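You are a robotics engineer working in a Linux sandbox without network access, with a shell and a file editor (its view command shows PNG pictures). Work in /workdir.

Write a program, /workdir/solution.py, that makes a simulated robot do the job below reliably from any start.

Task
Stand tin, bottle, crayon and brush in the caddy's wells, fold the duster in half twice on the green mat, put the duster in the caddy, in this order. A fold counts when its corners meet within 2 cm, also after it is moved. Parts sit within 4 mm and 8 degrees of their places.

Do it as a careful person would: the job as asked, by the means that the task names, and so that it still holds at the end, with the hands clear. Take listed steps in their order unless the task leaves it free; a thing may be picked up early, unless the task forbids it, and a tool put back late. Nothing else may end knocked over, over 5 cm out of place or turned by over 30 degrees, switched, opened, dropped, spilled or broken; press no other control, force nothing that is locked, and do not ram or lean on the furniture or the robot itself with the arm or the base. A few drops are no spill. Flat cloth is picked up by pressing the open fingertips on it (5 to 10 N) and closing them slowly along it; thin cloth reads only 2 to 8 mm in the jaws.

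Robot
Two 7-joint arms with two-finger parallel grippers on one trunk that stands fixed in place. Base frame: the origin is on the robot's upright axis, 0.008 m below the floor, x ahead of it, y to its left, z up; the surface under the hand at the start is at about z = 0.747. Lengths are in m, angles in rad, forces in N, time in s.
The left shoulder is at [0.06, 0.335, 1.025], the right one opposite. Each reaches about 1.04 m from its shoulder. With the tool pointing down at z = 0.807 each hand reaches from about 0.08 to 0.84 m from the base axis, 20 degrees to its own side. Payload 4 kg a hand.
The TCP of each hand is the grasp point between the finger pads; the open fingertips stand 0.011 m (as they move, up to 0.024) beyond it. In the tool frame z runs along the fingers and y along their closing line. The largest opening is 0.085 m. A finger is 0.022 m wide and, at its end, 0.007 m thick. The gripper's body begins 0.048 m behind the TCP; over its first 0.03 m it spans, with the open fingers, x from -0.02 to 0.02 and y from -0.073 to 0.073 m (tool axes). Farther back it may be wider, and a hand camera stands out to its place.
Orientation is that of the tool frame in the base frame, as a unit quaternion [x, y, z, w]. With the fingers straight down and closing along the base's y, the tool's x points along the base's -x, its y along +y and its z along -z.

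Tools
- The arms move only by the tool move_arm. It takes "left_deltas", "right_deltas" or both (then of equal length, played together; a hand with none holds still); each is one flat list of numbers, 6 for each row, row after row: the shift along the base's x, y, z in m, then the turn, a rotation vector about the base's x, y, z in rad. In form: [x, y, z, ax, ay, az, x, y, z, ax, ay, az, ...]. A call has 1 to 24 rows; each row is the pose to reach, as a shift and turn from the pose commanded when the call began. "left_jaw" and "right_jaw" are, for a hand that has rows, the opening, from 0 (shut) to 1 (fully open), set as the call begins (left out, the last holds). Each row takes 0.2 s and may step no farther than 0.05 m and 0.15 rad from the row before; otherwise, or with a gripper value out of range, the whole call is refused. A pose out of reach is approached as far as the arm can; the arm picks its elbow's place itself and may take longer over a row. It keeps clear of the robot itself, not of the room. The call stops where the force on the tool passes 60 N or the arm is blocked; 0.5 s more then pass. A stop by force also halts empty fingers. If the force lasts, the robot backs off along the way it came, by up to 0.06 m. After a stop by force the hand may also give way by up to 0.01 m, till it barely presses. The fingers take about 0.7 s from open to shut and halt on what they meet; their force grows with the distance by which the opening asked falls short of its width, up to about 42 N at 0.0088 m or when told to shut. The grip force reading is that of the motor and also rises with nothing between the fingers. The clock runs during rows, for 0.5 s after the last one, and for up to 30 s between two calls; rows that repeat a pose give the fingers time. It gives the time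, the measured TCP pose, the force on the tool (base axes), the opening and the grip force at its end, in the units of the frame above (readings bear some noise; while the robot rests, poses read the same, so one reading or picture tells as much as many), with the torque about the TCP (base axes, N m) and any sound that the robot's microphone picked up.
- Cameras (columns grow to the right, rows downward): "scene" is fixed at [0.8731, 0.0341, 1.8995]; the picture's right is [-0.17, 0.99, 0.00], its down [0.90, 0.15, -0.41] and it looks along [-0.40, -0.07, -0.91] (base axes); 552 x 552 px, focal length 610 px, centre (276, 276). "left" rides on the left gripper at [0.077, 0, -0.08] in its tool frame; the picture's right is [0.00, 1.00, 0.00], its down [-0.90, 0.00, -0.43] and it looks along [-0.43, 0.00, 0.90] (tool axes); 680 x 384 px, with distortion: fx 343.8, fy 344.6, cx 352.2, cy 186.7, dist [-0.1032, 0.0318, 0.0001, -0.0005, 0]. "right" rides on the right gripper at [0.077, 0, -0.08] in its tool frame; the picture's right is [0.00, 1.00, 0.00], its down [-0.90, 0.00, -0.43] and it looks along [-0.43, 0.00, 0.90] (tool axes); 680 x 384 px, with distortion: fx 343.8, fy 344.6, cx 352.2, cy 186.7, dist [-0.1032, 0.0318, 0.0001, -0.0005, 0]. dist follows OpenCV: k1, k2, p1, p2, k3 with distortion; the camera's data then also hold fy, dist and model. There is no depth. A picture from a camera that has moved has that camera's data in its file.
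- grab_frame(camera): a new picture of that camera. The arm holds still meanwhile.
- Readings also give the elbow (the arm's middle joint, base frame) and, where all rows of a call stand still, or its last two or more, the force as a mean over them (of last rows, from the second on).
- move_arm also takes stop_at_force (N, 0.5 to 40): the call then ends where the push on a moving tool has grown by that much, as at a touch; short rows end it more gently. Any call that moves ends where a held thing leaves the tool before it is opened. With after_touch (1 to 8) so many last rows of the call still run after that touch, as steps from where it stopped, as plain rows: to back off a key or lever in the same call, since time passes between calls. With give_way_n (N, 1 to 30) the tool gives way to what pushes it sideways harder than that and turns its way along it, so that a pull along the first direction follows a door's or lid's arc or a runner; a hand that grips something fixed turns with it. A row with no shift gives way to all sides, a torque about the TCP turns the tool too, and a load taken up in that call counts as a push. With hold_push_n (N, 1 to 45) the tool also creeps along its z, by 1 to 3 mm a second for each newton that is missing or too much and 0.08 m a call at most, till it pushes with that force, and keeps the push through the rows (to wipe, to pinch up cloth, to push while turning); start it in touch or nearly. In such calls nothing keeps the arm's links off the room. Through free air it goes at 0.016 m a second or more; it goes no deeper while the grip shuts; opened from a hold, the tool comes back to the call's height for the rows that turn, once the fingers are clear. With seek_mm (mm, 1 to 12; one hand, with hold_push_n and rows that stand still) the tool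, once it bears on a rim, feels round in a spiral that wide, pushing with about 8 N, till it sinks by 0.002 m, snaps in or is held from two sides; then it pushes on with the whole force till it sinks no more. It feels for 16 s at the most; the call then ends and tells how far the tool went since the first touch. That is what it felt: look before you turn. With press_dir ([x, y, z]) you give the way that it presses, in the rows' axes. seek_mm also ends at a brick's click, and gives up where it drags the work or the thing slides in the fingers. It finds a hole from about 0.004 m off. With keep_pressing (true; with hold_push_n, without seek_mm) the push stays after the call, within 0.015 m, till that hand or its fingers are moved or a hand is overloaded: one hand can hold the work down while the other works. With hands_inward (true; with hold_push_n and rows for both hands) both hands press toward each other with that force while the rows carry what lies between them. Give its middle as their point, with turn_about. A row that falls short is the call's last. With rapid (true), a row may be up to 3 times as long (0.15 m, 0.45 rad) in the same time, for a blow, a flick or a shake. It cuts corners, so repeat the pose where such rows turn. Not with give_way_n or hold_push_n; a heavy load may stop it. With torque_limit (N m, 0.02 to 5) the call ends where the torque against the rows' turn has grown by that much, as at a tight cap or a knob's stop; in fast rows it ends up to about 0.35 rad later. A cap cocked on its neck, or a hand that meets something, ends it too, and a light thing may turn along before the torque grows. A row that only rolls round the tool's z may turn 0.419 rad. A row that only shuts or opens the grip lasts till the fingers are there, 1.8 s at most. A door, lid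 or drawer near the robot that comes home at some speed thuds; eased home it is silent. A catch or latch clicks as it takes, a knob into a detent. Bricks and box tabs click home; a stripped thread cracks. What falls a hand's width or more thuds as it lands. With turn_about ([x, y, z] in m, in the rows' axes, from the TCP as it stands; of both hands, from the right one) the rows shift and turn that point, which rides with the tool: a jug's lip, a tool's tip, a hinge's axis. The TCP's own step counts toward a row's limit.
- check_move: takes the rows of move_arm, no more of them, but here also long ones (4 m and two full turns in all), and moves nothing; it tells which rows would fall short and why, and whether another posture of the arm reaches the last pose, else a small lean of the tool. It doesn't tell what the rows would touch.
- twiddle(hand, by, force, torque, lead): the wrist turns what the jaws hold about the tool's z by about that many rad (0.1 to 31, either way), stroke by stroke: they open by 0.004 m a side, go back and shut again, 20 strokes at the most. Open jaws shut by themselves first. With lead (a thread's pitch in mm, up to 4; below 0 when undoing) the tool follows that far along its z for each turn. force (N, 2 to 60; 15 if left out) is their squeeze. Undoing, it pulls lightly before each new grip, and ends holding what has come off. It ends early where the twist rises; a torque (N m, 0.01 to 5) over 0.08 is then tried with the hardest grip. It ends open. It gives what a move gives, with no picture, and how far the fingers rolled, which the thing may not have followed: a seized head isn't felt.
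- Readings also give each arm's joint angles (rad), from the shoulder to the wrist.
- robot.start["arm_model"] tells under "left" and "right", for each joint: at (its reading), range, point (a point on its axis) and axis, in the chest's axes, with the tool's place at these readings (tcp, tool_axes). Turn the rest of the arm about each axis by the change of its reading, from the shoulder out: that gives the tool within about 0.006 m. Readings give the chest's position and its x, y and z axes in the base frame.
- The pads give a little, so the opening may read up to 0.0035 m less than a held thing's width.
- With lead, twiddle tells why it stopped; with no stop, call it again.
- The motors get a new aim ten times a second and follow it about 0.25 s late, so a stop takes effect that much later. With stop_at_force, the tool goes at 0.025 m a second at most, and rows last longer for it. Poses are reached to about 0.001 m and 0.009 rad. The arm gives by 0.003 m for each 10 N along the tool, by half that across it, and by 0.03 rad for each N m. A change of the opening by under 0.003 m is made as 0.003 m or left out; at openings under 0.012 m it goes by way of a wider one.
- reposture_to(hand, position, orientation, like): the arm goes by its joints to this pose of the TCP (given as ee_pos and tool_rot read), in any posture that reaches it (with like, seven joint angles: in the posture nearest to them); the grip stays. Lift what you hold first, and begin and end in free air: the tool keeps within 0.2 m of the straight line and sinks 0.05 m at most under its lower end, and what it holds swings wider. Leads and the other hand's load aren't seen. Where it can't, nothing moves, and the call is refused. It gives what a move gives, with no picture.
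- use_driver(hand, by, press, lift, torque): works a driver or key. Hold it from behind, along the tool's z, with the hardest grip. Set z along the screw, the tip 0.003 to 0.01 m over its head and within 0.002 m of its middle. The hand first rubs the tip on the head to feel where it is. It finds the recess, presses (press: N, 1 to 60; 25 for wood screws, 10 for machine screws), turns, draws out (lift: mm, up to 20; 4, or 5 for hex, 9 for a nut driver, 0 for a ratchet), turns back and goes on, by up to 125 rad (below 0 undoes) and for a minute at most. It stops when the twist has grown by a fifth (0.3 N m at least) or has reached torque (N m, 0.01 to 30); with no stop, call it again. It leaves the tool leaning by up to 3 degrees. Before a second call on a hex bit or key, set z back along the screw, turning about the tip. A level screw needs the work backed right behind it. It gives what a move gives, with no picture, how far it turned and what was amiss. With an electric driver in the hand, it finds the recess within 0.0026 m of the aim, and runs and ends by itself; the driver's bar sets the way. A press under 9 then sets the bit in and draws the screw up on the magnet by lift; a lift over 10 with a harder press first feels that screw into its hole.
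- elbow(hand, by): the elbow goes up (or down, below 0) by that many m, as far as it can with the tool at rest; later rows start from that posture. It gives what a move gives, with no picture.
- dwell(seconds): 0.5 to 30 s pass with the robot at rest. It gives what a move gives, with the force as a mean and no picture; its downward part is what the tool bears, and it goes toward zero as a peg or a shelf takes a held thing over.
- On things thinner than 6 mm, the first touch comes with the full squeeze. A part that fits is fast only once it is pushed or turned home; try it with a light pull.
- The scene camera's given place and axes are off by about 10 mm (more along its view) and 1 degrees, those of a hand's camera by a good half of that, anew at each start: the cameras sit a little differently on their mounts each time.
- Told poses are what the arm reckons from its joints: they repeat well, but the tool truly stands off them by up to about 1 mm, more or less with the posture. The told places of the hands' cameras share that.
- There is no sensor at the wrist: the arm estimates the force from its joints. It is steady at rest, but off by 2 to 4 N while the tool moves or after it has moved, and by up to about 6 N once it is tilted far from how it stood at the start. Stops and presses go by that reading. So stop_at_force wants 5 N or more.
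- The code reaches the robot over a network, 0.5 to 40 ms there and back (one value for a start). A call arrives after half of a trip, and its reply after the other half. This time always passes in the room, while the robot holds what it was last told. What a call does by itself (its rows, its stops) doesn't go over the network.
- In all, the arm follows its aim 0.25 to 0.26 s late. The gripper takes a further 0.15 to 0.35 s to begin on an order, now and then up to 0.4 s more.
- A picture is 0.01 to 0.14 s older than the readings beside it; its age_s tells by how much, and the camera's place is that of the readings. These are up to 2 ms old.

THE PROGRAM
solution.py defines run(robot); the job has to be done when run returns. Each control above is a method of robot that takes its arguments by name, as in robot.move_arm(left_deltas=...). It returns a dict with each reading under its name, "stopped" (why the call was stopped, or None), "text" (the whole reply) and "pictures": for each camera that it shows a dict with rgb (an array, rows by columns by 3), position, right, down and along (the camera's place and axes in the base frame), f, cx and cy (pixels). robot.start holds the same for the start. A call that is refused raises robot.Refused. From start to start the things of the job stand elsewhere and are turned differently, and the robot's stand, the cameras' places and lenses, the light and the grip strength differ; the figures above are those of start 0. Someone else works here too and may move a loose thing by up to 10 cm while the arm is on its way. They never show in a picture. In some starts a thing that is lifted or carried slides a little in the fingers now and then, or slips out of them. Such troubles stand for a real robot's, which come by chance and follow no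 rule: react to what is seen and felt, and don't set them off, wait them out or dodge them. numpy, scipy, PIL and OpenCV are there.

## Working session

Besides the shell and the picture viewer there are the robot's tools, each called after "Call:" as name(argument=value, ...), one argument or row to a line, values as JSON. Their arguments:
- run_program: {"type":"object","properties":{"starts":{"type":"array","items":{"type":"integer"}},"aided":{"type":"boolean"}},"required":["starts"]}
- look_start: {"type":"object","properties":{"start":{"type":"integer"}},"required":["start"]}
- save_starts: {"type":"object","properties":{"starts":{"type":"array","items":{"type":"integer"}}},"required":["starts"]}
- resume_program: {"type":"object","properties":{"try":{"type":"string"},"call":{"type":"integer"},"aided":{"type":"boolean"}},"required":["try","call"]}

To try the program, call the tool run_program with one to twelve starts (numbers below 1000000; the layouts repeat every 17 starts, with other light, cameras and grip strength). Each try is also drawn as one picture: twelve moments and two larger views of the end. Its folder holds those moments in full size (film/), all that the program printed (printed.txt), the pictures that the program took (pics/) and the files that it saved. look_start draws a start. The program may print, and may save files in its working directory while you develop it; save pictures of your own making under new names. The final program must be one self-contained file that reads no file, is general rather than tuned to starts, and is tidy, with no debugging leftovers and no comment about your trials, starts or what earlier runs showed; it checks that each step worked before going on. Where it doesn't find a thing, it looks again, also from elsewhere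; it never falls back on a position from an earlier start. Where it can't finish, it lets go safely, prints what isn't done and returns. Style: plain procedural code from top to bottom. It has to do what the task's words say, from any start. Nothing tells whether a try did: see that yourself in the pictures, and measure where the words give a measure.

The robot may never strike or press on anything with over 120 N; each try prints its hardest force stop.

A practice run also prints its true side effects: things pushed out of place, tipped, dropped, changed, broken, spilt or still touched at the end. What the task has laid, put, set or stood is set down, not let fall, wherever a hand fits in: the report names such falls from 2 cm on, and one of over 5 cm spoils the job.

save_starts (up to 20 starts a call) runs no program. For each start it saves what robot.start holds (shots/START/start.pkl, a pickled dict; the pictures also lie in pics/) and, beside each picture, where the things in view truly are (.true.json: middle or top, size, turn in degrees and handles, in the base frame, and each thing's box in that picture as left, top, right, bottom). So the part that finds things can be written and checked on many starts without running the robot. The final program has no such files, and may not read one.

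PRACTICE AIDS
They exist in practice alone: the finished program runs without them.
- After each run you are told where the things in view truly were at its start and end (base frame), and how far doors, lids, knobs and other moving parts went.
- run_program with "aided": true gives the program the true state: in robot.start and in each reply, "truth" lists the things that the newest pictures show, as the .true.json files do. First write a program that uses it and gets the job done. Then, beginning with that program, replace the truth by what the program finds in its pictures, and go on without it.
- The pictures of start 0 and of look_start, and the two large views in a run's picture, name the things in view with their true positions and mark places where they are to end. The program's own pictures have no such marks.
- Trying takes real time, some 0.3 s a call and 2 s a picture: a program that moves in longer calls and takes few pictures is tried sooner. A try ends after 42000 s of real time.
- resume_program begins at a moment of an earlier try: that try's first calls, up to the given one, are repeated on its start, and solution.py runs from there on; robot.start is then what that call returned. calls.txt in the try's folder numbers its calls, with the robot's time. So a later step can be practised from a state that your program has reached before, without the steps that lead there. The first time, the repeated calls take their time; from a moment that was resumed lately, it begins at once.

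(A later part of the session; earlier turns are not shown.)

View /workdir/dev/t.png

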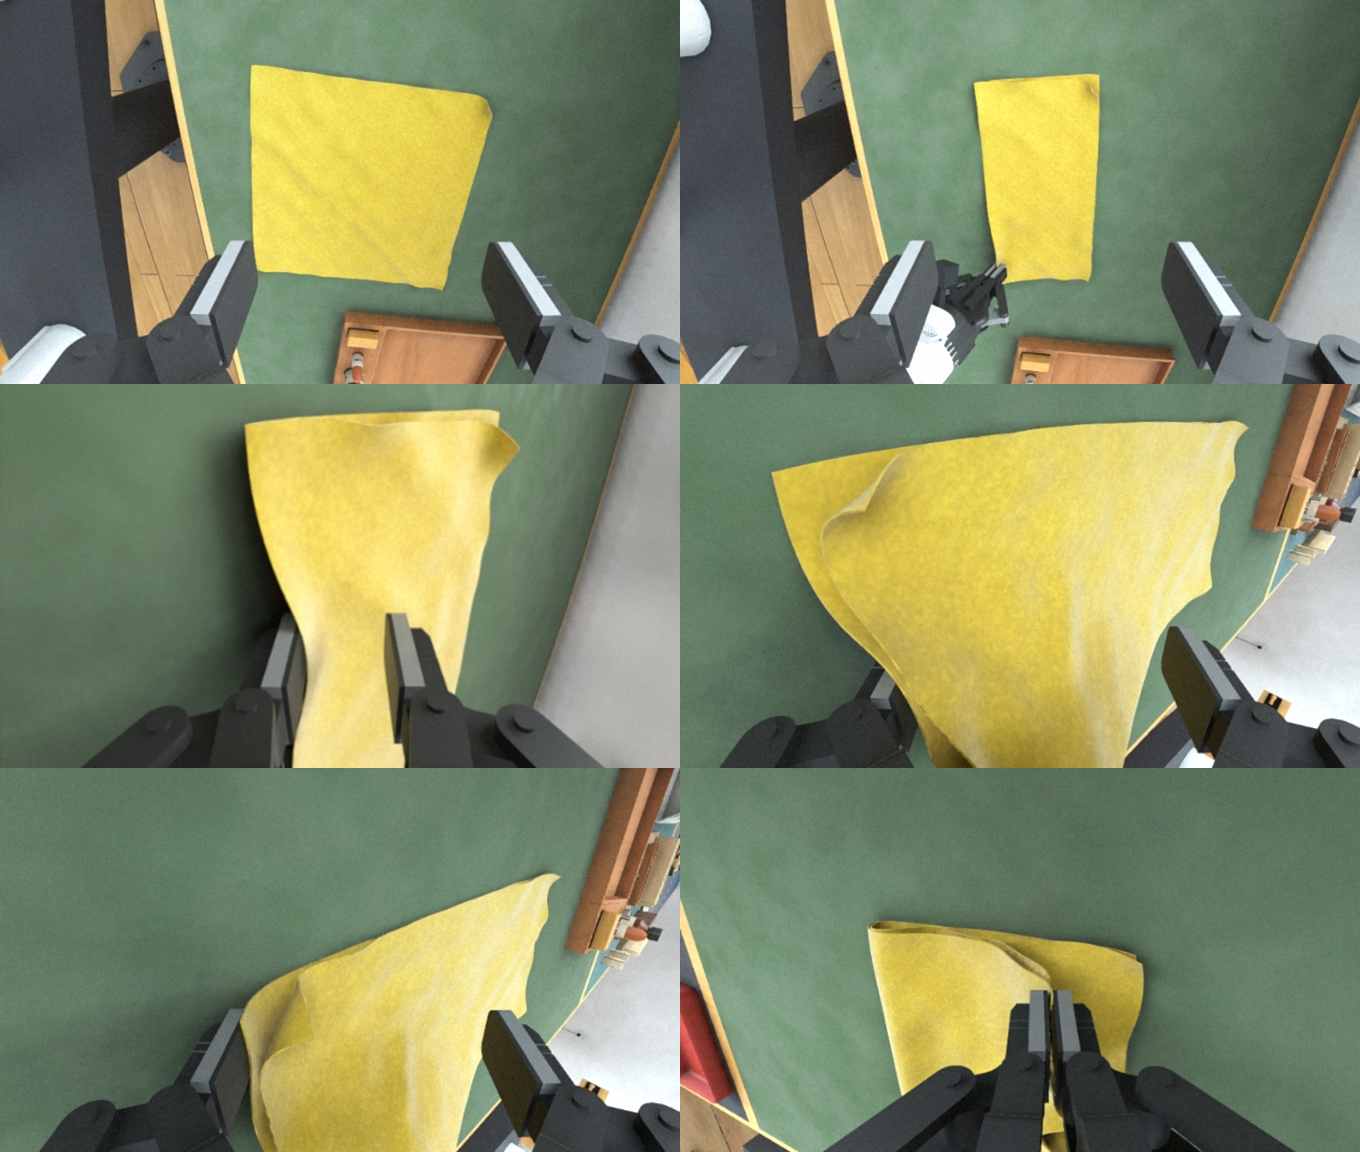

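```bash
cd /workdir; ls dev; cat dev/g_spread.py
```

```text
a_motion.py
b_vision.py
c_things.py
cal.pkl
chk.py
clean.sh
count
d_stand.py
dv.py
e1.py
e2.py
e3.py
e_sight.py
f1.py
f_cloth.py
fan.py
full.py
g_air.py
g_spread.py
h_fold.py
held.pkl
hh.py
jaws.py
l.sh
last.sh
layouts.pkl
m0.png
m1.png
m2.png
mc.py
meas.py
mk.sh
mont.py
off.py
off2.py
old_f_cloth3.txt
old_f_spread.txt
old_g_spread.txt
old_g_spread2.txt
old_h_fold.txt
old_h_fold2.txt
old_h_fold3.txt
pv.py
q.sh
r.sh
raw.py
rp
rp.py
s.py
sub.py
t.png
t1.py
t2.py
t3.py
t4.py
t5.py
t6.py
t7.py
t8.py
t9.py
tag.py
tile.py
unused.py
v.sh
v2.py
w.sh
x_dbg.py
y1.py
y10.py
y11.py
y12.py
y13.py
y14.py
y15.py
y16.py
y17.py
y18.py
y19.py
y2.py
y20.py
y21.py
y22.py
y23.py
y3.py
y4.py
y5.py
y6.py
y7.py
y8.py
y9.py
z_run.py
zoom.py


# ---------------------------------------------------------------- spreading the duster

def corner_toward(sight, out):
    """The corner at which the outline reaches farthest along `out`, or None where it ends blunt."""
    end = (sight["line"] @ out).max(initial=-1)
    pointed = [each for each in sight["corners"] if each["pointed"] and each["tip"] @ out > end - 0.008 and each["inward"] @ out < -0.85]
    return max(pointed, key=lambda corner: corner["rating"], default=None)


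def fetch_duster(sight):
    """Lift the duster by any place at which the fingers have room, and lay it on the workplace."""
    spots = level_grid(sight["line"].mean(0), 0.2, 0.015, 0).reshape(-1, 3)
    border = sight["line"][:, :2].astype(np.float32)
    inside = np.array([cv2.pointPolygonTest(border, (float(x), float(y)), True) for x, y, _ in spots])
    for spot in spots[np.argsort(-inside)[:np.sum(inside > 0.012)]]:
        for hand in sorted(HANDS, key=lambda each: np.linalg.norm(spot - SHOULDER[each])):
            for ridge in bearing(spot - SHOULDER[hand]) + np.array([0, 0.8, -0.8]):
                if ground(spot) < CADDY_TOP and pinch_axes(hand, spot, ridge) is not None:
                    print('   fetch', hand)  # DBG
                    park(other_hand(hand))
                    if take_cloth({hand: (spot, ridge)}, 0.0):
                        direction = heading(S["work"][2] + 0.8)
                        lay_out([hand], 0.0, at_height(S["work"], 0) + 0.19 * direction, direction, 0.24, over=0.18)
                    return


def lay_anew(sight, choice):
    """Shake the duster out, lifting it by one of the best places at its edge; where the left hand finds none, fetch it first."""
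    ridges = [(spot, ridge) for spot, ridge in hem_ridges(sight) if abs(wrap(ridge - bearing(spot - SHOULDER["left"]) + 0.25)) < 2.6
              and not ground(spot) and pinch_axes("left", spot, ridge, either_way=False) is not None]
    if len(ridges) > 5:
        shake_out(*ridges[2 * choice])
    else:
        fetch_duster(sight)
    put_down()


def put_down():
    """Lay down what the hands still hold of the duster, let go, and draw the fingers out of it.

    An empty hand close by comes down with the other, as the duster may be caught on it."""
    holding = [hand for hand in HANDS if holds_cloth(hand)]
    held = fingertips(holding[-1]) if holding else at_height(S["work"], 0)
    hands = [hand for hand in HANDS if np.linalg.norm((fingertips(hand) - held)[:2]) < 0.32]
    if holding and (held[2] > S["table"] + 0.11 or ground(held)):
        move(wait=3, jaws={other_hand(holding[-1]): 0.03}, **standing(HANDS))
        way = 0.13 if local(S["work"], held)[0] < 0.06 else -0.13
        marks = [(held, np.clip(held[2] - S["table"], 0.3, 0.45)),
                 (placed(S["work"], [-way, 0, 0]), 0.3), (placed(S["work"], [way, 0, 0]), 0.012)]
        apart = (len(hands) - 1) * np.array([0, 0.11, 0])
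        move(speed=0.15, **{hand: [reaching_pose(hand, spot - SENSE[hand] * apart, height, tool_axes(-0.8 * SENSE[hand]))
                                   for spot, height in marks] for hand in hands})
    elif held[2] > S["table"] + 0.02:
        move(speed=0.08, **{hand: [reaching_pose(hand, fingertips(hand), 0.01, tool_pose(hand)[1])] for hand in holding})
    unpinch(HANDS)


def diagonals(sight):
    """The four directions in which the corners of a nearly open duster should point, anticlockwise."""
    angle = np.radians(cv2.minAreaRect((1000 * sight["line"][:, :2]).astype(np.float32))[2])
    return [heading(angle + np.pi / 4 + quarter * np.pi / 2) for quarter in range(4)]


def dog_ear(sight, out):
    """For the corner of the nearly open duster that should point along `out`: where it is folded, how deep, and the way it unfolds."""
    line = sight["line"]
    line = line[np.linalg.norm(line - line[np.argmax(line @ out)], axis=1) < 0.12]
    frame = [0, 0, bearing(out) - np.pi / 4]
    square = placed(frame, local(frame, line).max(0))
    gaps = np.linalg.norm(line - square, axis=1)
    near = line[gaps < gaps.min() + 0.004].mean(0)
    return near, gaps.min(), unit((square - near) * [1, 1, 0] + 0.01 * out)


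def pull_flat(ways):
    """Draw two opposite corners apart, each from a start to an end."""
    ways = dict(zip(hands_for(ways[0][0], ways[1][0]), ways))
    travel_both({hand: touch_pose(hand, ways[hand][0], 0.12) for hand in HANDS}, 0.0)
    drag(ways)


def spread_duster(centre, anew):
    """Get the duster to lie open and flat on the mat; with `anew` it is laid out at least once. Gives its corners, anticlockwise."""
    pulls, misses = 0, 0
    rim = placed(S["caddy"], outline(*CADDY_HALF, 0, 0, 0.01)[0])
    for round_ in range(40):
        if S["now"]["time"] > S.get('limit', 1e9): break  # DBG
        sight = see_duster(centre)
        centre, outs, share = sight["line"].mean(0), diagonals(sight), sight["area"] / SIDE ** 2
        corners = [corner_toward(sight, out) for out in outs]
        ears = [dog_ear(sight, out) for out in outs]
        tips = np.array([corner["tip"] if corner else near + depth * out for corner, (near, depth, out) in zip(corners, ears)])
        folded = [0.0 if corner else ear[1] for corner, ear in zip(corners, ears)]
        sides = np.linalg.norm(tips - np.roll(tips, 1, 0), axis=1)
        spans = np.linalg.norm(tips[:2] - tips[2:], axis=1)
        lenience = 0.002 * min(misses, 6)
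        free = sight["clear"].all() and np.linalg.norm(sight["line"][:, None] - rim, axis=-1).min() > 0.03
        nearly = free and not anew and share > 0.82 and max(folded) < 0.012 + lenience
        print('ROUND', round_, S["now"]["time"], 'area %.2f' % share, ''.join(str(int(bool(c))) for c in corners), 'h', mm([end_height(sight["views"], ear[0], out) for ear, out in zip(ears, outs)]), 'depth', mm([e[1] for e in ears]), mm(sides), mm(spans), free, kinks() if share > .8 else '')  # DBG
        if nearly and share > 0.96 - 4 * lenience and sides.min() > SIDE - 0.008 - lenience and np.ptp(spans) < 0.008 + lenience:
            return tips
        if nearly and pulls < 2:
            ways = [(tip - (0.021 + depth) * out, tips.mean(0) + (SIDE / np.sqrt(2) - 0.019 - depth) * out)
                    for tip, depth, out in zip(tips, folded, outs)]
            for first in np.argsort(spans):
                pull_flat(ways[first::2])
            pulls, misses = pulls + 1, misses + pulls
        else:
            lay_anew(sight, round_ % 3)
            centre, anew, pulls, misses = at_height(S["work"], 0), False, 0, misses + (share > 0.88)
    raise RuntimeError("the duster would not lie flat")
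```

```bash
cd /workdir; cat dev/f_cloth.py
```

```text
# ---------------------------------------------------------------- handling cloth

def tip_pose(spot, height, axes, width=0.0):
    """The tool pose whose fingertips are over the spot, their lowest edge at this height."""
    dip = np.abs(axes[2, :2]) @ [0.011, 0.007 + width / 2]
    return at_height(spot, height + dip) - tip_reach(width) * axes[:, 2], axes


def reaching_pose(hand, spot, height, axes, width=0.0):
    """As tip_pose, the tool leaning as far as the arm needs."""
    leaned = [outward(hand, spot, lean) @ axes for lean in sorted(np.arange(-10, 20) * 0.05, key=abs)]
    poses = [tip_pose(spot, height, each, width) for each in leaned]
    nearest = poses[-1] if arm_angles(hand, *poses[0])[0] < 0.47 else poses[0]
    return next((pose for pose in poses if in_reach(hand, *pose) and in_reach(hand, pose[0] + 0.03 * UP, pose[1])), nearest)


def standing(hands, by=0.0):
    return {hand: [(tool_pose(hand)[0] + by, tool_pose(hand)[1])] for hand in hands}


def hands_for(first, second):
    """The hands that reach these two places without crossing."""
    return HANDS if bearing(first + [0.2, 0, 0]) > bearing(second + [0.2, 0, 0]) else HANDS[::-1]


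def level_pose(hand, spot, height, yaw):
    """A tool pose with this yaw that has both fingertips equally high over the spot, or None."""
    poses = [tip_pose(spot, height, tool_axes(yaw, lean)) for lean in sorted(np.arange(-12, 13) * 0.05, key=abs)]
    return next((pose for pose in poses if in_reach(hand, *pose) and in_reach(hand, pose[0] + 0.04 * UP, pose[1])), None)


def pinch_axes(hand, spot, ridge, spin=0.0, either_way=True):
    """Tool axes that pinch a ridge with this bearing at the spot, with wrist room to turn it by `spin`; or None."""
    points, choices = obstacles(None), []
    for yaw in [ridge, ridge + np.pi][:1 + either_way]:
        twist = wrap(yaw - bearing(spot - SHOULDER[hand]))
        twist = max(abs(twist), abs(twist + spin))
        pose = level_pose(hand, spot, 0.0, yaw)
        if pose and clearance(*pose, PINCH + 0.012, points) > 0.003:
            choices.append((0.1 * twist + 3 * max(twist - 2.2, 0) + 0.2 * SENSE[hand] * pose[1][1, 0], pose[1]))
    return min(choices, key=lambda choice: choice[0], default=(0, None))[1]


def fingertips(hand):
    place, axes = tool_pose(hand)
    return place + tip_reach(0) * axes[:, 2]


def holds_cloth(hand, least=ONE_LAYER):
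    return least < opening(hand) < 0.02


def pinch(grips):
    """Press the open fingertips down at each hand's (spot, axes), close them along the cloth and lift a little.

    A hand that comes up empty tries again with a wider opening. Tells whether all hold the cloth."""
    empty = grips
    for width in PINCH + 0.006 * np.arange(3):
        for height, speed in ((0.03, 0.15), (0.0045, 0.05)):
            if not move(speed=speed, jaws=dict.fromkeys(empty, width),
                        **{hand: [tip_pose(spot, height + 2 * ground(spot), axes, width)] for hand, (spot, axes) in empty.items()}):
                return False
        places = {hand: tool_pose(hand)[0] for hand in empty}
        for step in [width] + list(np.arange(width - 0.008, 0.012, -0.008)) + [0.0]:
            move(wait=5 if step in (width, 0.0) else 1, jaws=dict.fromkeys(empty, step), **dict(PRESS, hold_push_n=10),
                 **{hand: [(np.r_[places[hand][:2], tool_pose(hand)[0][2]], grips[hand][1])] for hand in empty})
        move(speed=0.05, wait=1, **standing(empty, 0.018 * UP))
        print('   pinched', mm(width), {hand: (grips[hand][0][:2].round(3).tolist(), opening(hand)) for hand in empty})  # DBG
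        empty = {hand: grip for hand, grip in grips.items() if not holds_cloth(hand, TWO_LAYERS)}
        if not empty:
            return True
    return False


def release(hands, stroke):
    """Open the fingers a little, stroke the ridge that they held down along `stroke`, and lift them off the cloth."""
    move(jaws=dict.fromkeys(hands, 0.016), wait=4, **standing(hands, 0.003 * UP))
    move(speed=0.08, **{hand: [reaching_pose(hand, fingertips(hand) + part * stroke, height, tool_pose(hand)[1], 0.016)
                               for part, height in ((0.3, 0.008), (1, 0.008), (1, 0.05))] for hand in hands})


def unpinch(hands):
    """Open the fingers and draw them out of the cloth."""
    move(wait=4, jaws={hand: max(opening(hand), 0.024) for hand in hands}, **standing(hands, 0.004 * UP))
    poses = {hand: tool_pose(hand) for hand in hands}
    move(speed=0.08, **{hand: [(place + 0.035 * UP - 0.06 * axes[:, 2] * [1, 1, 0], axes)] for hand, (place, axes) in poses.items()})


def take_cloth(ridges, spin, either_way=True):
    """Pinch up a ridge at each hand's (spot, bearing), with wrist room to turn it by `spin`. Tells whether the hands hold it."""
    grips = {hand: (spot, pinch_axes(hand, spot, ridge, spin, either_way)) for hand, (spot, ridge) in ridges.items()}
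    if any(axes is None for _, axes in grips.values()):
        print('   no axes', ridges)  # DBG
        return False
    poses = {hand: reaching_pose(hand, spot, 0.11, axes) for hand, (spot, axes) in grips.items()}
    if len(poses) > 1:
        travel_both(poses, PINCH)
    for hand, pose in poses.items():
        if not is_at(hand, *pose) and not travel(hand, *pose, PINCH):
            return False
        if abs(S["now"][hand + "_joint angles"][2] - 0.1) > 0.25:
            reposture(hand, *pose)
    return pinch(grips)


def carry_cloth(hands, steps, **options):
    """Carry the held cloth through steps of (middle of the grips, height, turn from now, swing). Tells whether the hands held."""
    middle = np.mean([fingertips(hand) for hand in hands], 0)
    paths = {hand: [] for hand in hands}
    for hand in hands:
        for centre, height, spin, swing in steps:
            arm = turn(spin * UP) @ (fingertips(hand) - middle) * [1, 1, 0]
            out = bearing(centre + arm - SHOULDER[hand])
            axes = turn(swing * np.ones(3)) @ tool_axes(np.clip(wrist_yaw(hand) + spin, out - 2.75, out + 2.75))
            paths[hand].append(reaching_pose(hand, centre + arm, height, axes))
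    return move(**paths, **options) and all(map(holds_cloth, hands))


def hang_up(hands, spin, place, height):
    """Lift the pinched cloth to this height over the place, turning it by `spin`. Tells whether the hands held."""
    middle = np.mean([fingertips(hand) for hand in hands], 0)
    steps = [(middle + part * (place - middle), min(height, 0.32 + 0.34 * part), part * spin, 0.0) for part in np.linspace(0, 1, 5)]
    if sys._getframe(2).f_code.co_name == 'lay_in_tray': return carry_cloth(hands, steps, speed=0.14, wait=4) and fan()  # DBG
    return carry_cloth(hands, steps, speed=0.14, wait=4)


def lay_out(hands, spin, end, direction, length, over, comb=0.0, roll=0.0, floor=0.0):
    """Lift the pinched cloth `over` higher than it needs to hang free, turn it by `spin`, and draw it down along `direction`.

    It hangs by `length`; its lower edge first trails for `comb`, which closes the layers. The middle of the grips comes down
    at `end`, with the fingertips pointing back by `roll`. Tells whether they held."""
    drops = [(end - back * direction, floor + height, 0.0, rolled * roll * np.cross(UP, direction)) for back, height, rolled in (
        (length + comb + 0.05, length + 0.025, 0), (length + comb + 0.042, length + 0.003, 0), (length + comb + 0.03, length - 0.005, 0),
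        (length + 0.025, length - 0.009, 0), (length, length - 0.02, 0), (length / 2, length / 2, 0.5), (0.015, 0.025, 0.9), (0, 0.01, 1))]
    return hang_up(hands, spin, drops[0][0], drops[0][1] + over) and carry_cloth(hands, drops, speed=0.08, wait=1)


def touch_pose(hand, spot, height):
    """The tool pose that has the shut fingertips at this height over the spot, with the camera on the hand's own side."""
    return reaching_pose(hand, spot, height, tool_axes(S["work"][2] - SENSE[hand] * np.pi / 2))


def drag(ways):
    """Press the shut fingertips on the cloth and draw it over the mat; `ways` has a start and an end for each hand."""
    starts = {hand: [touch_pose(hand, way[0], height) for height in (0.05, 0.02, 0.01, 0.004)] for hand, way in ways.items()}
    if move(speed=0.15, jaws=dict.fromkeys(ways, 0.0), **starts):
        move(wait=3, **PRESS, **standing(ways))
        move(speed=0.06, **PRESS, **{hand: [touch_pose(hand, way[1], 0.0015)] for hand, way in ways.items()})
    move(speed=0.12, **standing(ways, 0.045 * UP))
```

```bash
cd /workdir; cat dev/h_fold.py; cat dev/z_run.py
```

```text
# ---------------------------------------------------------------- folding the duster

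def bounds(sight, along):
    """The smallest rectangle round the outline: its middle, its axis nearest to `along`, and its size along and across that."""
    angle = np.radians(cv2.minAreaRect((1000 * sight["line"][:, :2]).astype(np.float32))[2])
    frame = [0, 0, bearing(along) + wrap(angle - bearing(along), np.pi / 2)]
    points = local(frame, sight["line"])
    return placed(frame, (points.min(0) + points.max(0)) / 2), heading(frame[2]), np.ptp(points, axis=0)[:2]


def fold_once(tips):
    """Lift the open duster by its middle line, so that its halves hang together, and lay them down as one.

    The crease comes toward the robot, and the right hand keeps hold of it. Gives the sight of it and the way the crease faces, or None."""
    centre = at_height(workplace([0.56, 0.19, 0], 0.075), 0)
    middles = (tips + np.roll(tips, 1, 0)) / 2
    k = np.argmax(local(S["work"], middles)[:, 1])
    line = middles[k] - middles[k - 2]
    along, crease = unit(line + np.cross(UP, middles[k - 1] - middles[k - 3])), -heading(bearing(centre + [0.2, 0, 0]))
    spin = wrap(bearing(crease) - np.pi / 2 - bearing(along))
    ridges = {hand: (tips.mean(0) - SENSE[hand] * (line @ along / 2 - 0.035) * along, bearing(along)) for hand in HANDS}
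    if not (take_cloth(ridges, spin, either_way=False)
            and lay_out(HANDS, spin, centre + 0.06 * crease, crease, SIDE / 2 - 0.02, over=0.01, comb=0.04, roll=0.45)):
        return None
    release(["left"], 0.045 * crease)
    travel("left", *overlook("left", centre), JAW)
    sight = read_duster([look("left")], centre, 0.36)
    if sight["area"] < 0.38 * SIDE ** 2:
        return None
    _, crease, size = bounds(sight, crease)
    print('FOLD1', size.round(3), 'area %.3f' % (sight["area"] / SIDE ** 2), gaps())  # DBG
    return (sight, crease) if np.hypot(2 * size[0] - SIDE, size[1] - SIDE) < 0.025 else None


def farthest(line, out):
    """The tip of an outline along `out`; where two layers end a little apart, the point between their tips."""
    return np.mean([line[np.argmax(line @ heading(bearing(out) + aside))] for aside in (-0.5, 0.5)], 0)


def corner_of(hand, near, first, second):
    """The outermost corner of the layers near this place along two directions, from the hand's camera; or None."""
    line = read_duster([look(hand)], near, 0.08)["line"]
    if not len(line):
        return None
    line = line[np.linalg.norm(line - line[np.argmax(line @ (first + second))], axis=1) < 0.035]
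    return at_height((line @ first).max() * first + (line @ second).max() * second, 0)


def corner_on_pad(hand, out):
    """How far the corner that lies on the finger toward `out` reaches up its pad, and beyond its middle; or None."""
    (place, axes), view = tool_pose(hand), look(hand)
    beyond, depth = [each.ravel() for each in np.meshgrid(np.arange(-0.004, 0.045, 0.0005), np.arange(0.004, 0.04, 0.0005))]
    face = np.sign(axes[:, 1] @ out) * (opening(hand) / 2 - 0.002)
    pad = np.stack([beyond, np.full_like(depth, face), tip_reach(opening(hand)) - depth], 1)
    cloth = sample(colours(view)["cloth"], project(view, place + pad @ axes.T)) > 0.9
    k = np.argmax(np.where(cloth, beyond + depth, -1))
    return (depth[k], beyond[k]) if cloth.sum() > 100 else None


def scoop_pose(spot, along, out, height=0.002, width=JAW, lean=SCOOP):
    """The tool pose that leans toward `out`, with its camera toward `along` and its lower fingertip at the spot."""
    axes = turn(lean * np.cross(UP, out)) @ tool_axes(bearing(along))
    return tip_pose(spot - width / 2 * np.cos(lean) * out, height, axes, width)


def scoop_jaws(hand, spot, along, out, width):
    """Bring the jaws to this opening in steps, the lower finger staying at the spot."""
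    for step in np.linspace(opening(hand), width, int(abs(width - opening(hand)) / 0.015) + 2)[1:]:
        if step > opening(hand):
            go(hand, *scoop_pose(spot, along, out, 0.004, step))
        set_jaw(hand, step, wait=2 if step else 4)
        go(hand, *scoop_pose(spot, along, out, 0.004, step))


def trace_crease(corner, along, out):
    """Let the crease run through the right hand's opened fingers up to this corner, and close on it there."""
    spot = corner - 0.016 * out - 0.018 * along
    held = at_height(fingertips("right"), 0)
    scoop_jaws("right", held, along, out, 0.028)
    if not go("right", *scoop_pose(spot - 0.05 * along, along, out, width=0.028), speed=0.06, wait=1):
        return False
    corner = corner_of("right", corner, along, out)
    if corner is None:
        return False
    spot += ((corner - spot) @ along - 0.018) * along
    go("right", *scoop_pose(spot, along, out, width=0.028), speed=0.04, wait=1)
    S['oc']('crease', "right")  # DBG
    scoop_jaws("right", spot, along, out, 0.0)
    return holds_cloth("right", TWO_LAYERS)


def trace_hem(spot, corner, along, out):
    """Slip a finger of the left hand under the hem where it is raised, run it along to the corner, and close on both layers.

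    Gives where the corner is in the fingers, as corner_on_pad does."""
    way_in = [scoop_pose(spot + step, along, out, height) for step, height in (
        (0.08 * out, 0.1), (0.06 * out, 0.02), (0.04 * out, 0.002), (0.0, 0.002), (0.025 * along, 0.002))]
    if not (travel("left", *way_in[0], JAW) and move(speed=0.07, wait=1, left=way_in[1:])):
        return None
    corner = corner_of("left", corner, along, out)
    if corner is None:
        return None
    spot = corner - 0.012 * along - 0.015 * out
    grip = go("left", *scoop_pose(spot, along, out), speed=0.04, wait=1) and corner_on_pad("left", out)
    S['oc']('traced %s' % mm(grip or 0), "left")  # DBG
    if grip:
        scoop_jaws("left", spot, along, out, 0.0)
    return grip if holds_cloth("left", TWO_LAYERS) else None


def fold_again(sight, crease):
    """Take the left end of the halved duster by its crease and its loose corners, and turn that half over onto the other.

    Tells whether the hands held it all the way."""
    way = np.cross(UP, crease)
    closed, loose, target = [farthest(sight["line"], unit(out)) for out in (crease - way, -crease - way, way - crease)]
    oc = watcher(target, way)  # DBG
    S['oc'] = oc  # DBG

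    def axes(hand, angle):
        if hand == "left":
            return turn((0.6 * np.cos(angle) + 0.15) * np.cross(way, UP)) @ tool_axes(bearing(-crease))
        return turn(0.65 * np.cross(UP, crease)) @ tool_axes(bearing(-way) - angle)

    def turn_over(marks):
        goals = {"left": target - (np.clip(grip[0], 0.012, 0.021) - 0.008) * way + grip[1] * crease,
                 "right": target - 0.017 * way + (SIDE / 2 - 0.028) * crease}
        return move(speed=0.08, wait=1, **{hand: [
            reaching_pose(hand, starts[hand] + part * (goals[hand] - starts[hand]), height, axes(hand, angle))
            for part, height, angle in marks] for hand in HANDS}) and all(map(holds_cloth, HANDS))

    travel("left", *scoop_pose(closed - 0.14 * way - 0.08 * crease, -crease, -way, 0.15))
    if not trace_crease(closed, -way, crease):
        return False
    starts = {"right": fingertips("right") + 0.01 * way - 0.02 * crease}
    go("right", *reaching_pose("right", starts["right"], 0.065, axes("right", 0.3)), speed=0.05, wait=1)
    grip = trace_hem(starts["right"] - 0.018 * crease, loose, -crease, -way)
    if not grip:
        return False
    oc('closed', 'left')  # DBG
    starts["left"] = fingertips("left")
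    if not turn_over([(0.15, 0.045, 1.0), (0.35, 0.085, 1.4), (0.55, 0.095, 1.9), (0.75, 0.07, 2.4), (0.88, 0.04, 2.8)]):
        return False
    target = corner_of("left", target, way, -crease)
    oc('aim %s' % target, 'left')  # DBG
    if target is None or not turn_over([(1.0, 0.005, 3.14)]):
        return False
    oc('down', 'left')  # DBG
    set_jaw("right", 0.016)
    go("right", *reaching_pose("right", fingertips("right") + 0.02 * crease, 0.01, axes("right", 3.14), 0.016), speed=0.05)
    go("right", *reaching_pose("right", fingertips("right") + 0.03 * crease + 0.02 * way, 0.05, axes("right", 3.14), 0.016), speed=0.05)
    oc('right off', 'left')  # DBG
    park("right")
    shift("left", 0.003 * UP, width=0.014, wait=4)
    go("left", *reaching_pose("left", fingertips("left") + 0.012 * way, 0.04, axes("left", 3.14), 0.016), speed=0.05)
    oc('away', 'left')  # DBG
    return True


def is_square(sight):
    """Whether the outline is that of the twice folded duster with its layers on one another."""
    size = bounds(sight, heading(0))[2]
    return np.abs(size - SIDE / 2 - 0.003).max() < 0.011 and sight["area"] > 0.938 * size.prod()


def slide_duster(hand, middle, goal, spin):
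    """Press the open fingertips on the folded duster's middle, and slide that to the goal, turning it by `spin`.

    Gives where the middle got to and how far it was turned."""
    width, yaw = 0.07, bearing((middle + goal) / 2 - SHOULDER[hand]) - spin / 2

    def pose(part, height):
        return reaching_pose(hand, middle + part * (goal - middle), ground(goal) + height, tool_axes(yaw + part * spin), width)

    park(other_hand(hand))
    if not travel(hand, *pose(0, 0.11), width):
        return middle, 0.0
    go(hand, *pose(0, 0.03))
    go(hand, *pose(0, 0.006), speed=0.05)
    move(wait=4, **PRESS, **standing([hand]))
    move(speed=0.04, wait=1, **PRESS, **{hand: [pose(part, 0.003) for part in np.linspace(0, 1, 2 + int(abs(spin) / 0.08))[1:]]})
    shift(hand, 0.045 * UP, speed=0.08)
    return at_height(fingertips(hand), 0), wrap(wrist_yaw(hand) - yaw)


def overhang_place(edge):
    """A place on the bench's edge clear of the caddy, and a way off the bench there that keeps the right wrist off the left arm."""
    rim = local(edge, placed(S["caddy"], outline(*CADDY_HALF, 0, 0, 0.01)[0]))
    place = placed(edge, [0, max(local(edge, [0.32, 0.13, 0])[1], rim[:, 1].max() + 0.145), 0])
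    return place, -heading(edge[2] + 4 * max(place[1] - 0.19, 0))


def take_overhang(place, out):
    """Bring a finger of the right hand up under the corner that hangs over the bench's edge at this place, and close on it.

    Close to the robot's stand the hand leans less. Tells whether all four layers are held; if not, they are let go."""
    along, spot, lean = np.cross(out, UP), place + 0.004 * out, np.interp(place[0], [0.235, 0.29], [0.5, SCOOP])
    depth = min(JAW * np.sin(lean) - 0.009, 0.046)
    under = max(OVERHANG + 0.012 - (depth - 0.006) * np.tan(lean), 0.01)
    oc = watcher(place, out)  # DBG
    way = [scoop_pose(place + away * out, along, out, height, lean=lean) for away, height in (
        (OVERHANG + 0.014, 0.13), (OVERHANG + 0.014, -0.008), (under, -depth), (0.7 * under, -0.012))]
    park("left")
    reposture("right", *scoop_pose(spot - 0.16 * out, along, out, 0.18))
    if travel("right", *way[0], JAW) and go("right", *way[1], JAW, speed=0.08, wait=1):
        oc('over', 'right')  # DBG
        go("right", *way[2], speed=0.025, wait=1, stop_at_force=10)
        oc('under %.2f %.3f %.3f' % (lean, depth, under), 'right')  # DBG
        if move(speed=0.025, wait=1, stop_at_force=10, right=[way[3], scoop_pose(spot, along, out)]):
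            print('on pad', mm(corner_on_pad("right", out) or 0)); oc('up', 'right')  # DBG
            scoop_jaws("right", spot, along, out, 0.0)
            oc('shut', 'right')  # DBG
            if holds_cloth("right", FOUR_LAYERS):
                return True
            scoop_jaws("right", spot, along, out, 0.03)
        shift("right", OVERHANG * out, speed=0.04)
    return False


def lay_in_tray(out):
    """Hang the folded duster from the held corner, which points along `out`, and draw it into the tray over a corner of the rim.

    Tells whether the hand held it all the way."""
    hold, length, tray = at_height(fingertips("right"), 0), SIDE / np.sqrt(2) - OVERHANG, placed(S["caddy"], TRAY)
    direction = max((heading(S["caddy"][2] + quarter * np.pi / 4) for quarter in (1, 3)), key=lambda each: each @ out)
    lifts = [(hold - back * out, height, 0.0, roll * np.cross(UP, out)) for back, height, roll in (
        (0.025, 0.045, 0.5), (0.035, 0.07, 0.4), (0.115, length, 0.1), (0.125, length + 0.1, 0.0))]
    spin = wrap(bearing(direction) - bearing(out))
    if not (carry_cloth(["right"], lifts, speed=0.08, wait=2) and lay_out(
            ["right"], spin, tray + 0.07 * direction, direction, length, roll=0.4, floor=TRAY_FLOOR + 0.002, over=0.08)):
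        return False
    snap('right', fingertips('right'), 0.1); print('LAID', opening('right'), gaps())  # DBG
    release(["right"], 0.025 * direction)
    return True


def square_in_tray():
    """Slide the duster to the tray's middle if it lies askew. Tells whether it then lies inside the rim as it was folded."""
    for slides_left in (2, 1, 0):
        sight = see_duster(placed(S["caddy"], TRAY))
        frame = find_caddy(sight["views"][-1])
        S["caddy"] = S["caddy"] if frame is None else frame
        tray = placed(S["caddy"], TRAY)
        middle, side, size = bounds(sight, heading(S["caddy"][2]))
        spin, reach = wrap(S["caddy"][2] - bearing(side)), np.abs(local(S["caddy"], sight["line"]) - TRAY)[:, :2].max()
        print('STOWED', size.round(3), 'area %.3f' % (sight["area"] / SIDE ** 2), gaps(), 'fill %.3f' % (sight['area'] / size.prod()), round(reach, 3), 'off', mm(middle - tray), 'turn %.0f' % np.degrees(spin))  # DBG
        if not slides_left or reach < TRAY_HALF - 0.012 or size.max() > 0.18 or np.linalg.norm(middle - tray) > 0.06:
            return is_square(sight) and reach < TRAY_HALF
        slide_duster("right", middle, tray, spin)


def stow_duster(sight, crease):
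    """Slide the twice folded duster till its loose corners hang over the bench's edge, take it by them and lay it in the tray.

    Tells whether its corners met, and it lies there as it was folded."""
    middle, loose = sight["line"].mean(0), bearing(crease) + 0.75 * np.pi
    for _ in range(5):
        sight = see_duster(middle)
        middle, side, _ = bounds(sight, heading(loose + np.pi / 4))
        size = _  # DBG
        loose = bearing(side) - np.pi / 4
        print('FOLD2', size.round(3), 'area %.3f' % (sight["area"] / SIDE ** 2), gaps(), 'fill %.3f' % (sight["area"] / size.prod()), own(heading(loose)), middle.round(3), round(loose, 3))  # DBG
        if not is_square(sight):
            return False
        place, out = overhang_place(find_bench_edge(sight["views"]))
        spin, staging = wrap(bearing(out) - loose), place - 0.145 * out
        print('   goal', staging.round(3), round(spin, 3), mm(local(S["mat"], place)), place.round(3))  # DBG
        if abs(spin) < 0.2 and np.linalg.norm(staging - middle) < 0.025:
            goal = place + OVERHANG * out - turn(spin * UP) @ (farthest(sight["line"], heading(loose)) - middle)
            middle, turned = slide_duster("left", middle, goal, spin)
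            loose, spin = loose + turned, spin - turned
            check_caddy([0, 0, CADDY_TOP])
            if np.linalg.norm(middle - goal) < 0.005 and take_overhang(place, out):
                return lay_in_tray(out) and square_in_tray()
        middle, turned = slide_duster("left", middle, staging, spin)
        loose += turned
    return False


def put_duster_away():
    """Spread the duster, fold it twice and stow it; where a step goes wrong, begin again with spreading it."""
    S["work"] = workplace([0.53, 0.12, 0], 0.07)
    print('CLOTH', S["work"].round(3))  # DBG
    for attempt in range(8):
        tips = spread_duster(np.vstack([S["heap"], at_height(S["work"], 0)]).mean(0), anew=attempt > 0)
        print('FLAT', S["now"]["time"])  # DBG
        halved = fold_once(tips)
        if halved and fold_again(*halved) and stow_duster(*halved):
            return
        print('REDO', S["now"]["time"], [opening(h) for h in HANDS]); peek()  # DBG
        put_down()
        if S["now"]["time"] > S.get('redo', 1e9): break  # DBG
    raise RuntimeError("the duster would not stay folded")


# ---------------------------------------------------------------- the job

def give_up():
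    """Lower what the hands still hold till it bears, and let go of it."""
    for hand in HANDS:
        if ONE_LAYER < opening(hand) < 0.06:
            shift(hand, min(S["table"] + 0.01 - fingertips(hand)[2], 0) * UP, stop_at_force=6)
            let_go(hand, opening(hand))


def run(robot):
    S.clear()
    S.update(robot=robot, now=robot.start, table=TABLE_GUESS, poses={}, gains={})
    S["mount"] = {camera: np.zeros(6) for camera in HANDS + ("scene",)}
    S.update(limit=2300, redo=2000, n=turn_number())  # DBG
    to_do = [f"stand the {name} in its well" for name in THINGS] + ["fold the duster twice and put it in the caddy"]
    try:
        learn_bench()
        for name in THINGS:
            stand_thing(name)
            to_do.pop(0)
        put_duster_away()
        to_do.pop(0)
        to_do += [f"stand the {name} in its well" for name in THINGS if not stands_in_well(name)]
    except Exception as trouble:
        import traceback; traceback.print_exc(file=LOG); traceback.print_exc()  # DBG
        print("Stopped:", trouble)
        give_up()
    for hand in HANDS:
        park(hand)
    for step in to_do:
        print("Not done:", step)
    save()  # DBG
```

```bash
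cd /workdir; cat dev/e_sight.py; ls -d tries/13* 2>/dev/null | head -50; ls
```

```text
# ---------------------------------------------------------------- seeing the duster

def workplace(near, margin):
    """The frame of a square as large as the duster that lies close to this place, clear of the caddy and of the mat's edges."""
    rim = local(S["mat"], placed(S["caddy"], outline(*CADDY_HALF, 0, 0, 0.01)[0]))
    ahead, aside, _ = local(S["mat"], near)
    ahead = max(ahead, -MAT_HALF[0] + 0.055 + SIDE / 2)
    aside = min(aside, MAT_HALF[1] - margin - SIDE / 2)
    aside = np.clip(aside, rim[:, 1].max() + 0.06 + SIDE / 2, MAT_HALF[1] - 0.04 - SIDE / 2)
    return np.r_[placed(S["mat"], [ahead, aside, 0])[:2], S["mat"][2]]


def duster_outline(views, centre, half):
    """The duster's outline as points 2 mm apart, anticlockwise, and for each whether the mat shows beside it."""
    grid = level_grid(centre, half, 0.001, 0.001)
    on_caddy = ground(grid) > 0
    grid[on_caddy, 2] += TRAY_FLOOR
    cloth, seen = True, False
    for view in views:
        pixels = project(view, grid)
        shows = sample(unhidden(view), pixels) > 0.99
        cloth, seen = cloth & ((sample(colours(view)["cloth"], pixels) > 0.6) | ~shows), seen | shows
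    seen &= on_mat(grid, 0.004) | on_caddy
    patch = largest_patch(cv2.morphologyEx((cloth & seen).astype(np.uint8), cv2.MORPH_OPEN, np.ones((3, 3))))
    if patch.sum() < 800:
        return np.zeros((0, 3)), np.zeros(0, bool)
    column, row = max(cv2.findContours(patch.astype(np.uint8), cv2.RETR_EXTERNAL, cv2.CHAIN_APPROX_NONE)[0], key=len)[:, 0].T
    line = ndimage.gaussian_filter1d(grid[row, column], 1.5, axis=0, mode="wrap")
    run = np.cumsum(np.linalg.norm(line - np.roll(line, 1, 0), axis=1))
    picks = np.searchsorted(run, np.arange(0, run[-1], 0.002))
    return line[picks], cv2.erode(seen.astype(np.uint8), np.ones((5, 5)), borderValue=0)[row, column][picks] > 0


def fit_line(points):
    """A point on the line through these points, its direction along them and how far they stray from it."""
    middle = points.mean(0)
    along = np.linalg.svd(points - middle, full_matrices=False)[2][0]
    along = along * np.sign(along @ (points[-1] - points[0]))
    return middle, along, np.cross(points - middle, along)[:, 2].std()


def find_corners(views, line, clear):
    """The pointed places of an outline, each with its tip, its two sides and how much it looks like a flat corner (0 to 1)."""
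    if len(line) < 50:
        return []
    back, ahead = unit(np.roll(line, 12, 0) - line), unit(np.roll(line, -12, 0) - line)
    angles = np.arctan2(np.cross(ahead, back)[:, 2], (ahead * back).sum(1)) % (2 * np.pi)
    corners = []
    for i in np.flatnonzero((angles < 2.45) & (angles == ndimage.minimum_filter1d(angles, 21, mode="wrap")) & clear):
        arms = [np.take(line, i + way * np.arange(3, 20), axis=0, mode="wrap") for way in (1, -1)]
        (first, along, stray), (second, other, other_stray) = [fit_line(arm) for arm in arms]
        angle = np.arctan2(np.cross(along, other)[2], along @ other)
        tip = first + along * np.cross(second - first, other)[2] / max(np.sin(angle), 0.1)
        blunt = np.linalg.norm(tip - line[i])
        tip = tip if blunt < 0.008 else line[i]
        wedge = tip + np.array([a * along + b * other for a in np.arange(0.005, 0.055, 0.0025) for b in np.arange(0.005, 0.06 - a, 0.0025)])
        shades = [sample(cv2.GaussianBlur(contrast_image(view), (0, 0), 1.0), project(view, wedge)) for view in views
                  if sample(unhidden(view), project(view, wedge)).min() > 0.99]
        uneven = np.mean([np.linalg.norm(shade.std(0)) for shade in shades]) if shades else 3.0
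        height = max(end_height(views, tip, -unit(3 * a + b)) for a, b in ((along, other), (other, along)))
        doubt = np.sum(np.square([(angle - np.pi / 2) / 0.15, max(stray, other_stray) / 0.0012, blunt / 0.008, uneven / 4, height / 0.007]))
        corners.append(dict(tip=tip, sides=(along, other), inward=unit(along + other), rating=1 / (1 + doubt),
                            pointed=1.05 < angle < 1.85 and blunt < 0.006))
        corners[-1]["info"] = (np.degrees(angle), 1000 * max(stray, other_stray), 1000 * blunt, uneven, 1000 * height)  # DBG
    return corners


def end_height(views, end, out):
    """How high the duster stands where it ends along `out`, from how differently the two cameras see that end."""
    grid = level_grid(end, 0.04, 0.0005, 0.001)
    reaches, slopes = [], []
    for view in views:
        camera = camera_pose(view)[0]
        patch = largest_patch(sample(colours(view)["cloth"], project(view, grid)) > 0.6)
        reaches.append((grid[patch] @ out).max(initial=end @ out))
        slopes.append((end - camera) @ out / (camera[2] - S["table"]))
    return (reaches[0] - reaches[-1]) * (slopes[0] - slopes[-1]) / max((slopes[0] - slopes[-1]) ** 2, 0.1)


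def read_duster(views, centre, half):
    line, clear = duster_outline(views, centre, half)
    area = np.cross(line, np.roll(line, -1, 0))[:, 2].sum() / 2
    sight = dict(views=views, line=line, clear=clear, area=area, corners=find_corners(views, line, clear))
    sketch(sight, centre, half)  # DBG
    return sight


def overlook(hand, centre):
    """The pose from which the hand's camera looks down on this place from the hand's own side."""
    yaw = S["work"][2] - SENSE[hand] * np.pi / 2
    place = at_height(centre, 0.35) + 0.14 * heading(yaw)
    return place, reaching(hand, place, tool_axes(yaw))


def see_duster(centre):
    """Look down on the duster from both sides, with both hands empty."""
    for _ in range(3):
        centre = placed(S["mat"], np.clip(local(S["mat"], centre), [-0.28, -0.36, 0], [0.08, 0.36, 0]))
        travel_both({hand: overlook(hand, centre) for hand in HANDS}, JAW)
        sight = read_duster([look(hand) for hand in HANDS], centre, 0.36)
        if sight["area"] > 0.008 and np.linalg.norm((sight["line"].mean(0) - centre)[:2]) < 0.13:
            S["heap"] = np.zeros((0, 3))
            return sight
        if sight["area"] <= 0.008:
            note_duster(survey("left"))
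        centre = (sight["line"] if sight["area"] > 0.008 else np.vstack([S["heap"], centre])).mean(0)
    raise RuntimeError("the duster was not found")
__pycache__
bak
dev
pics
runs
shots
solution.py
start0
```

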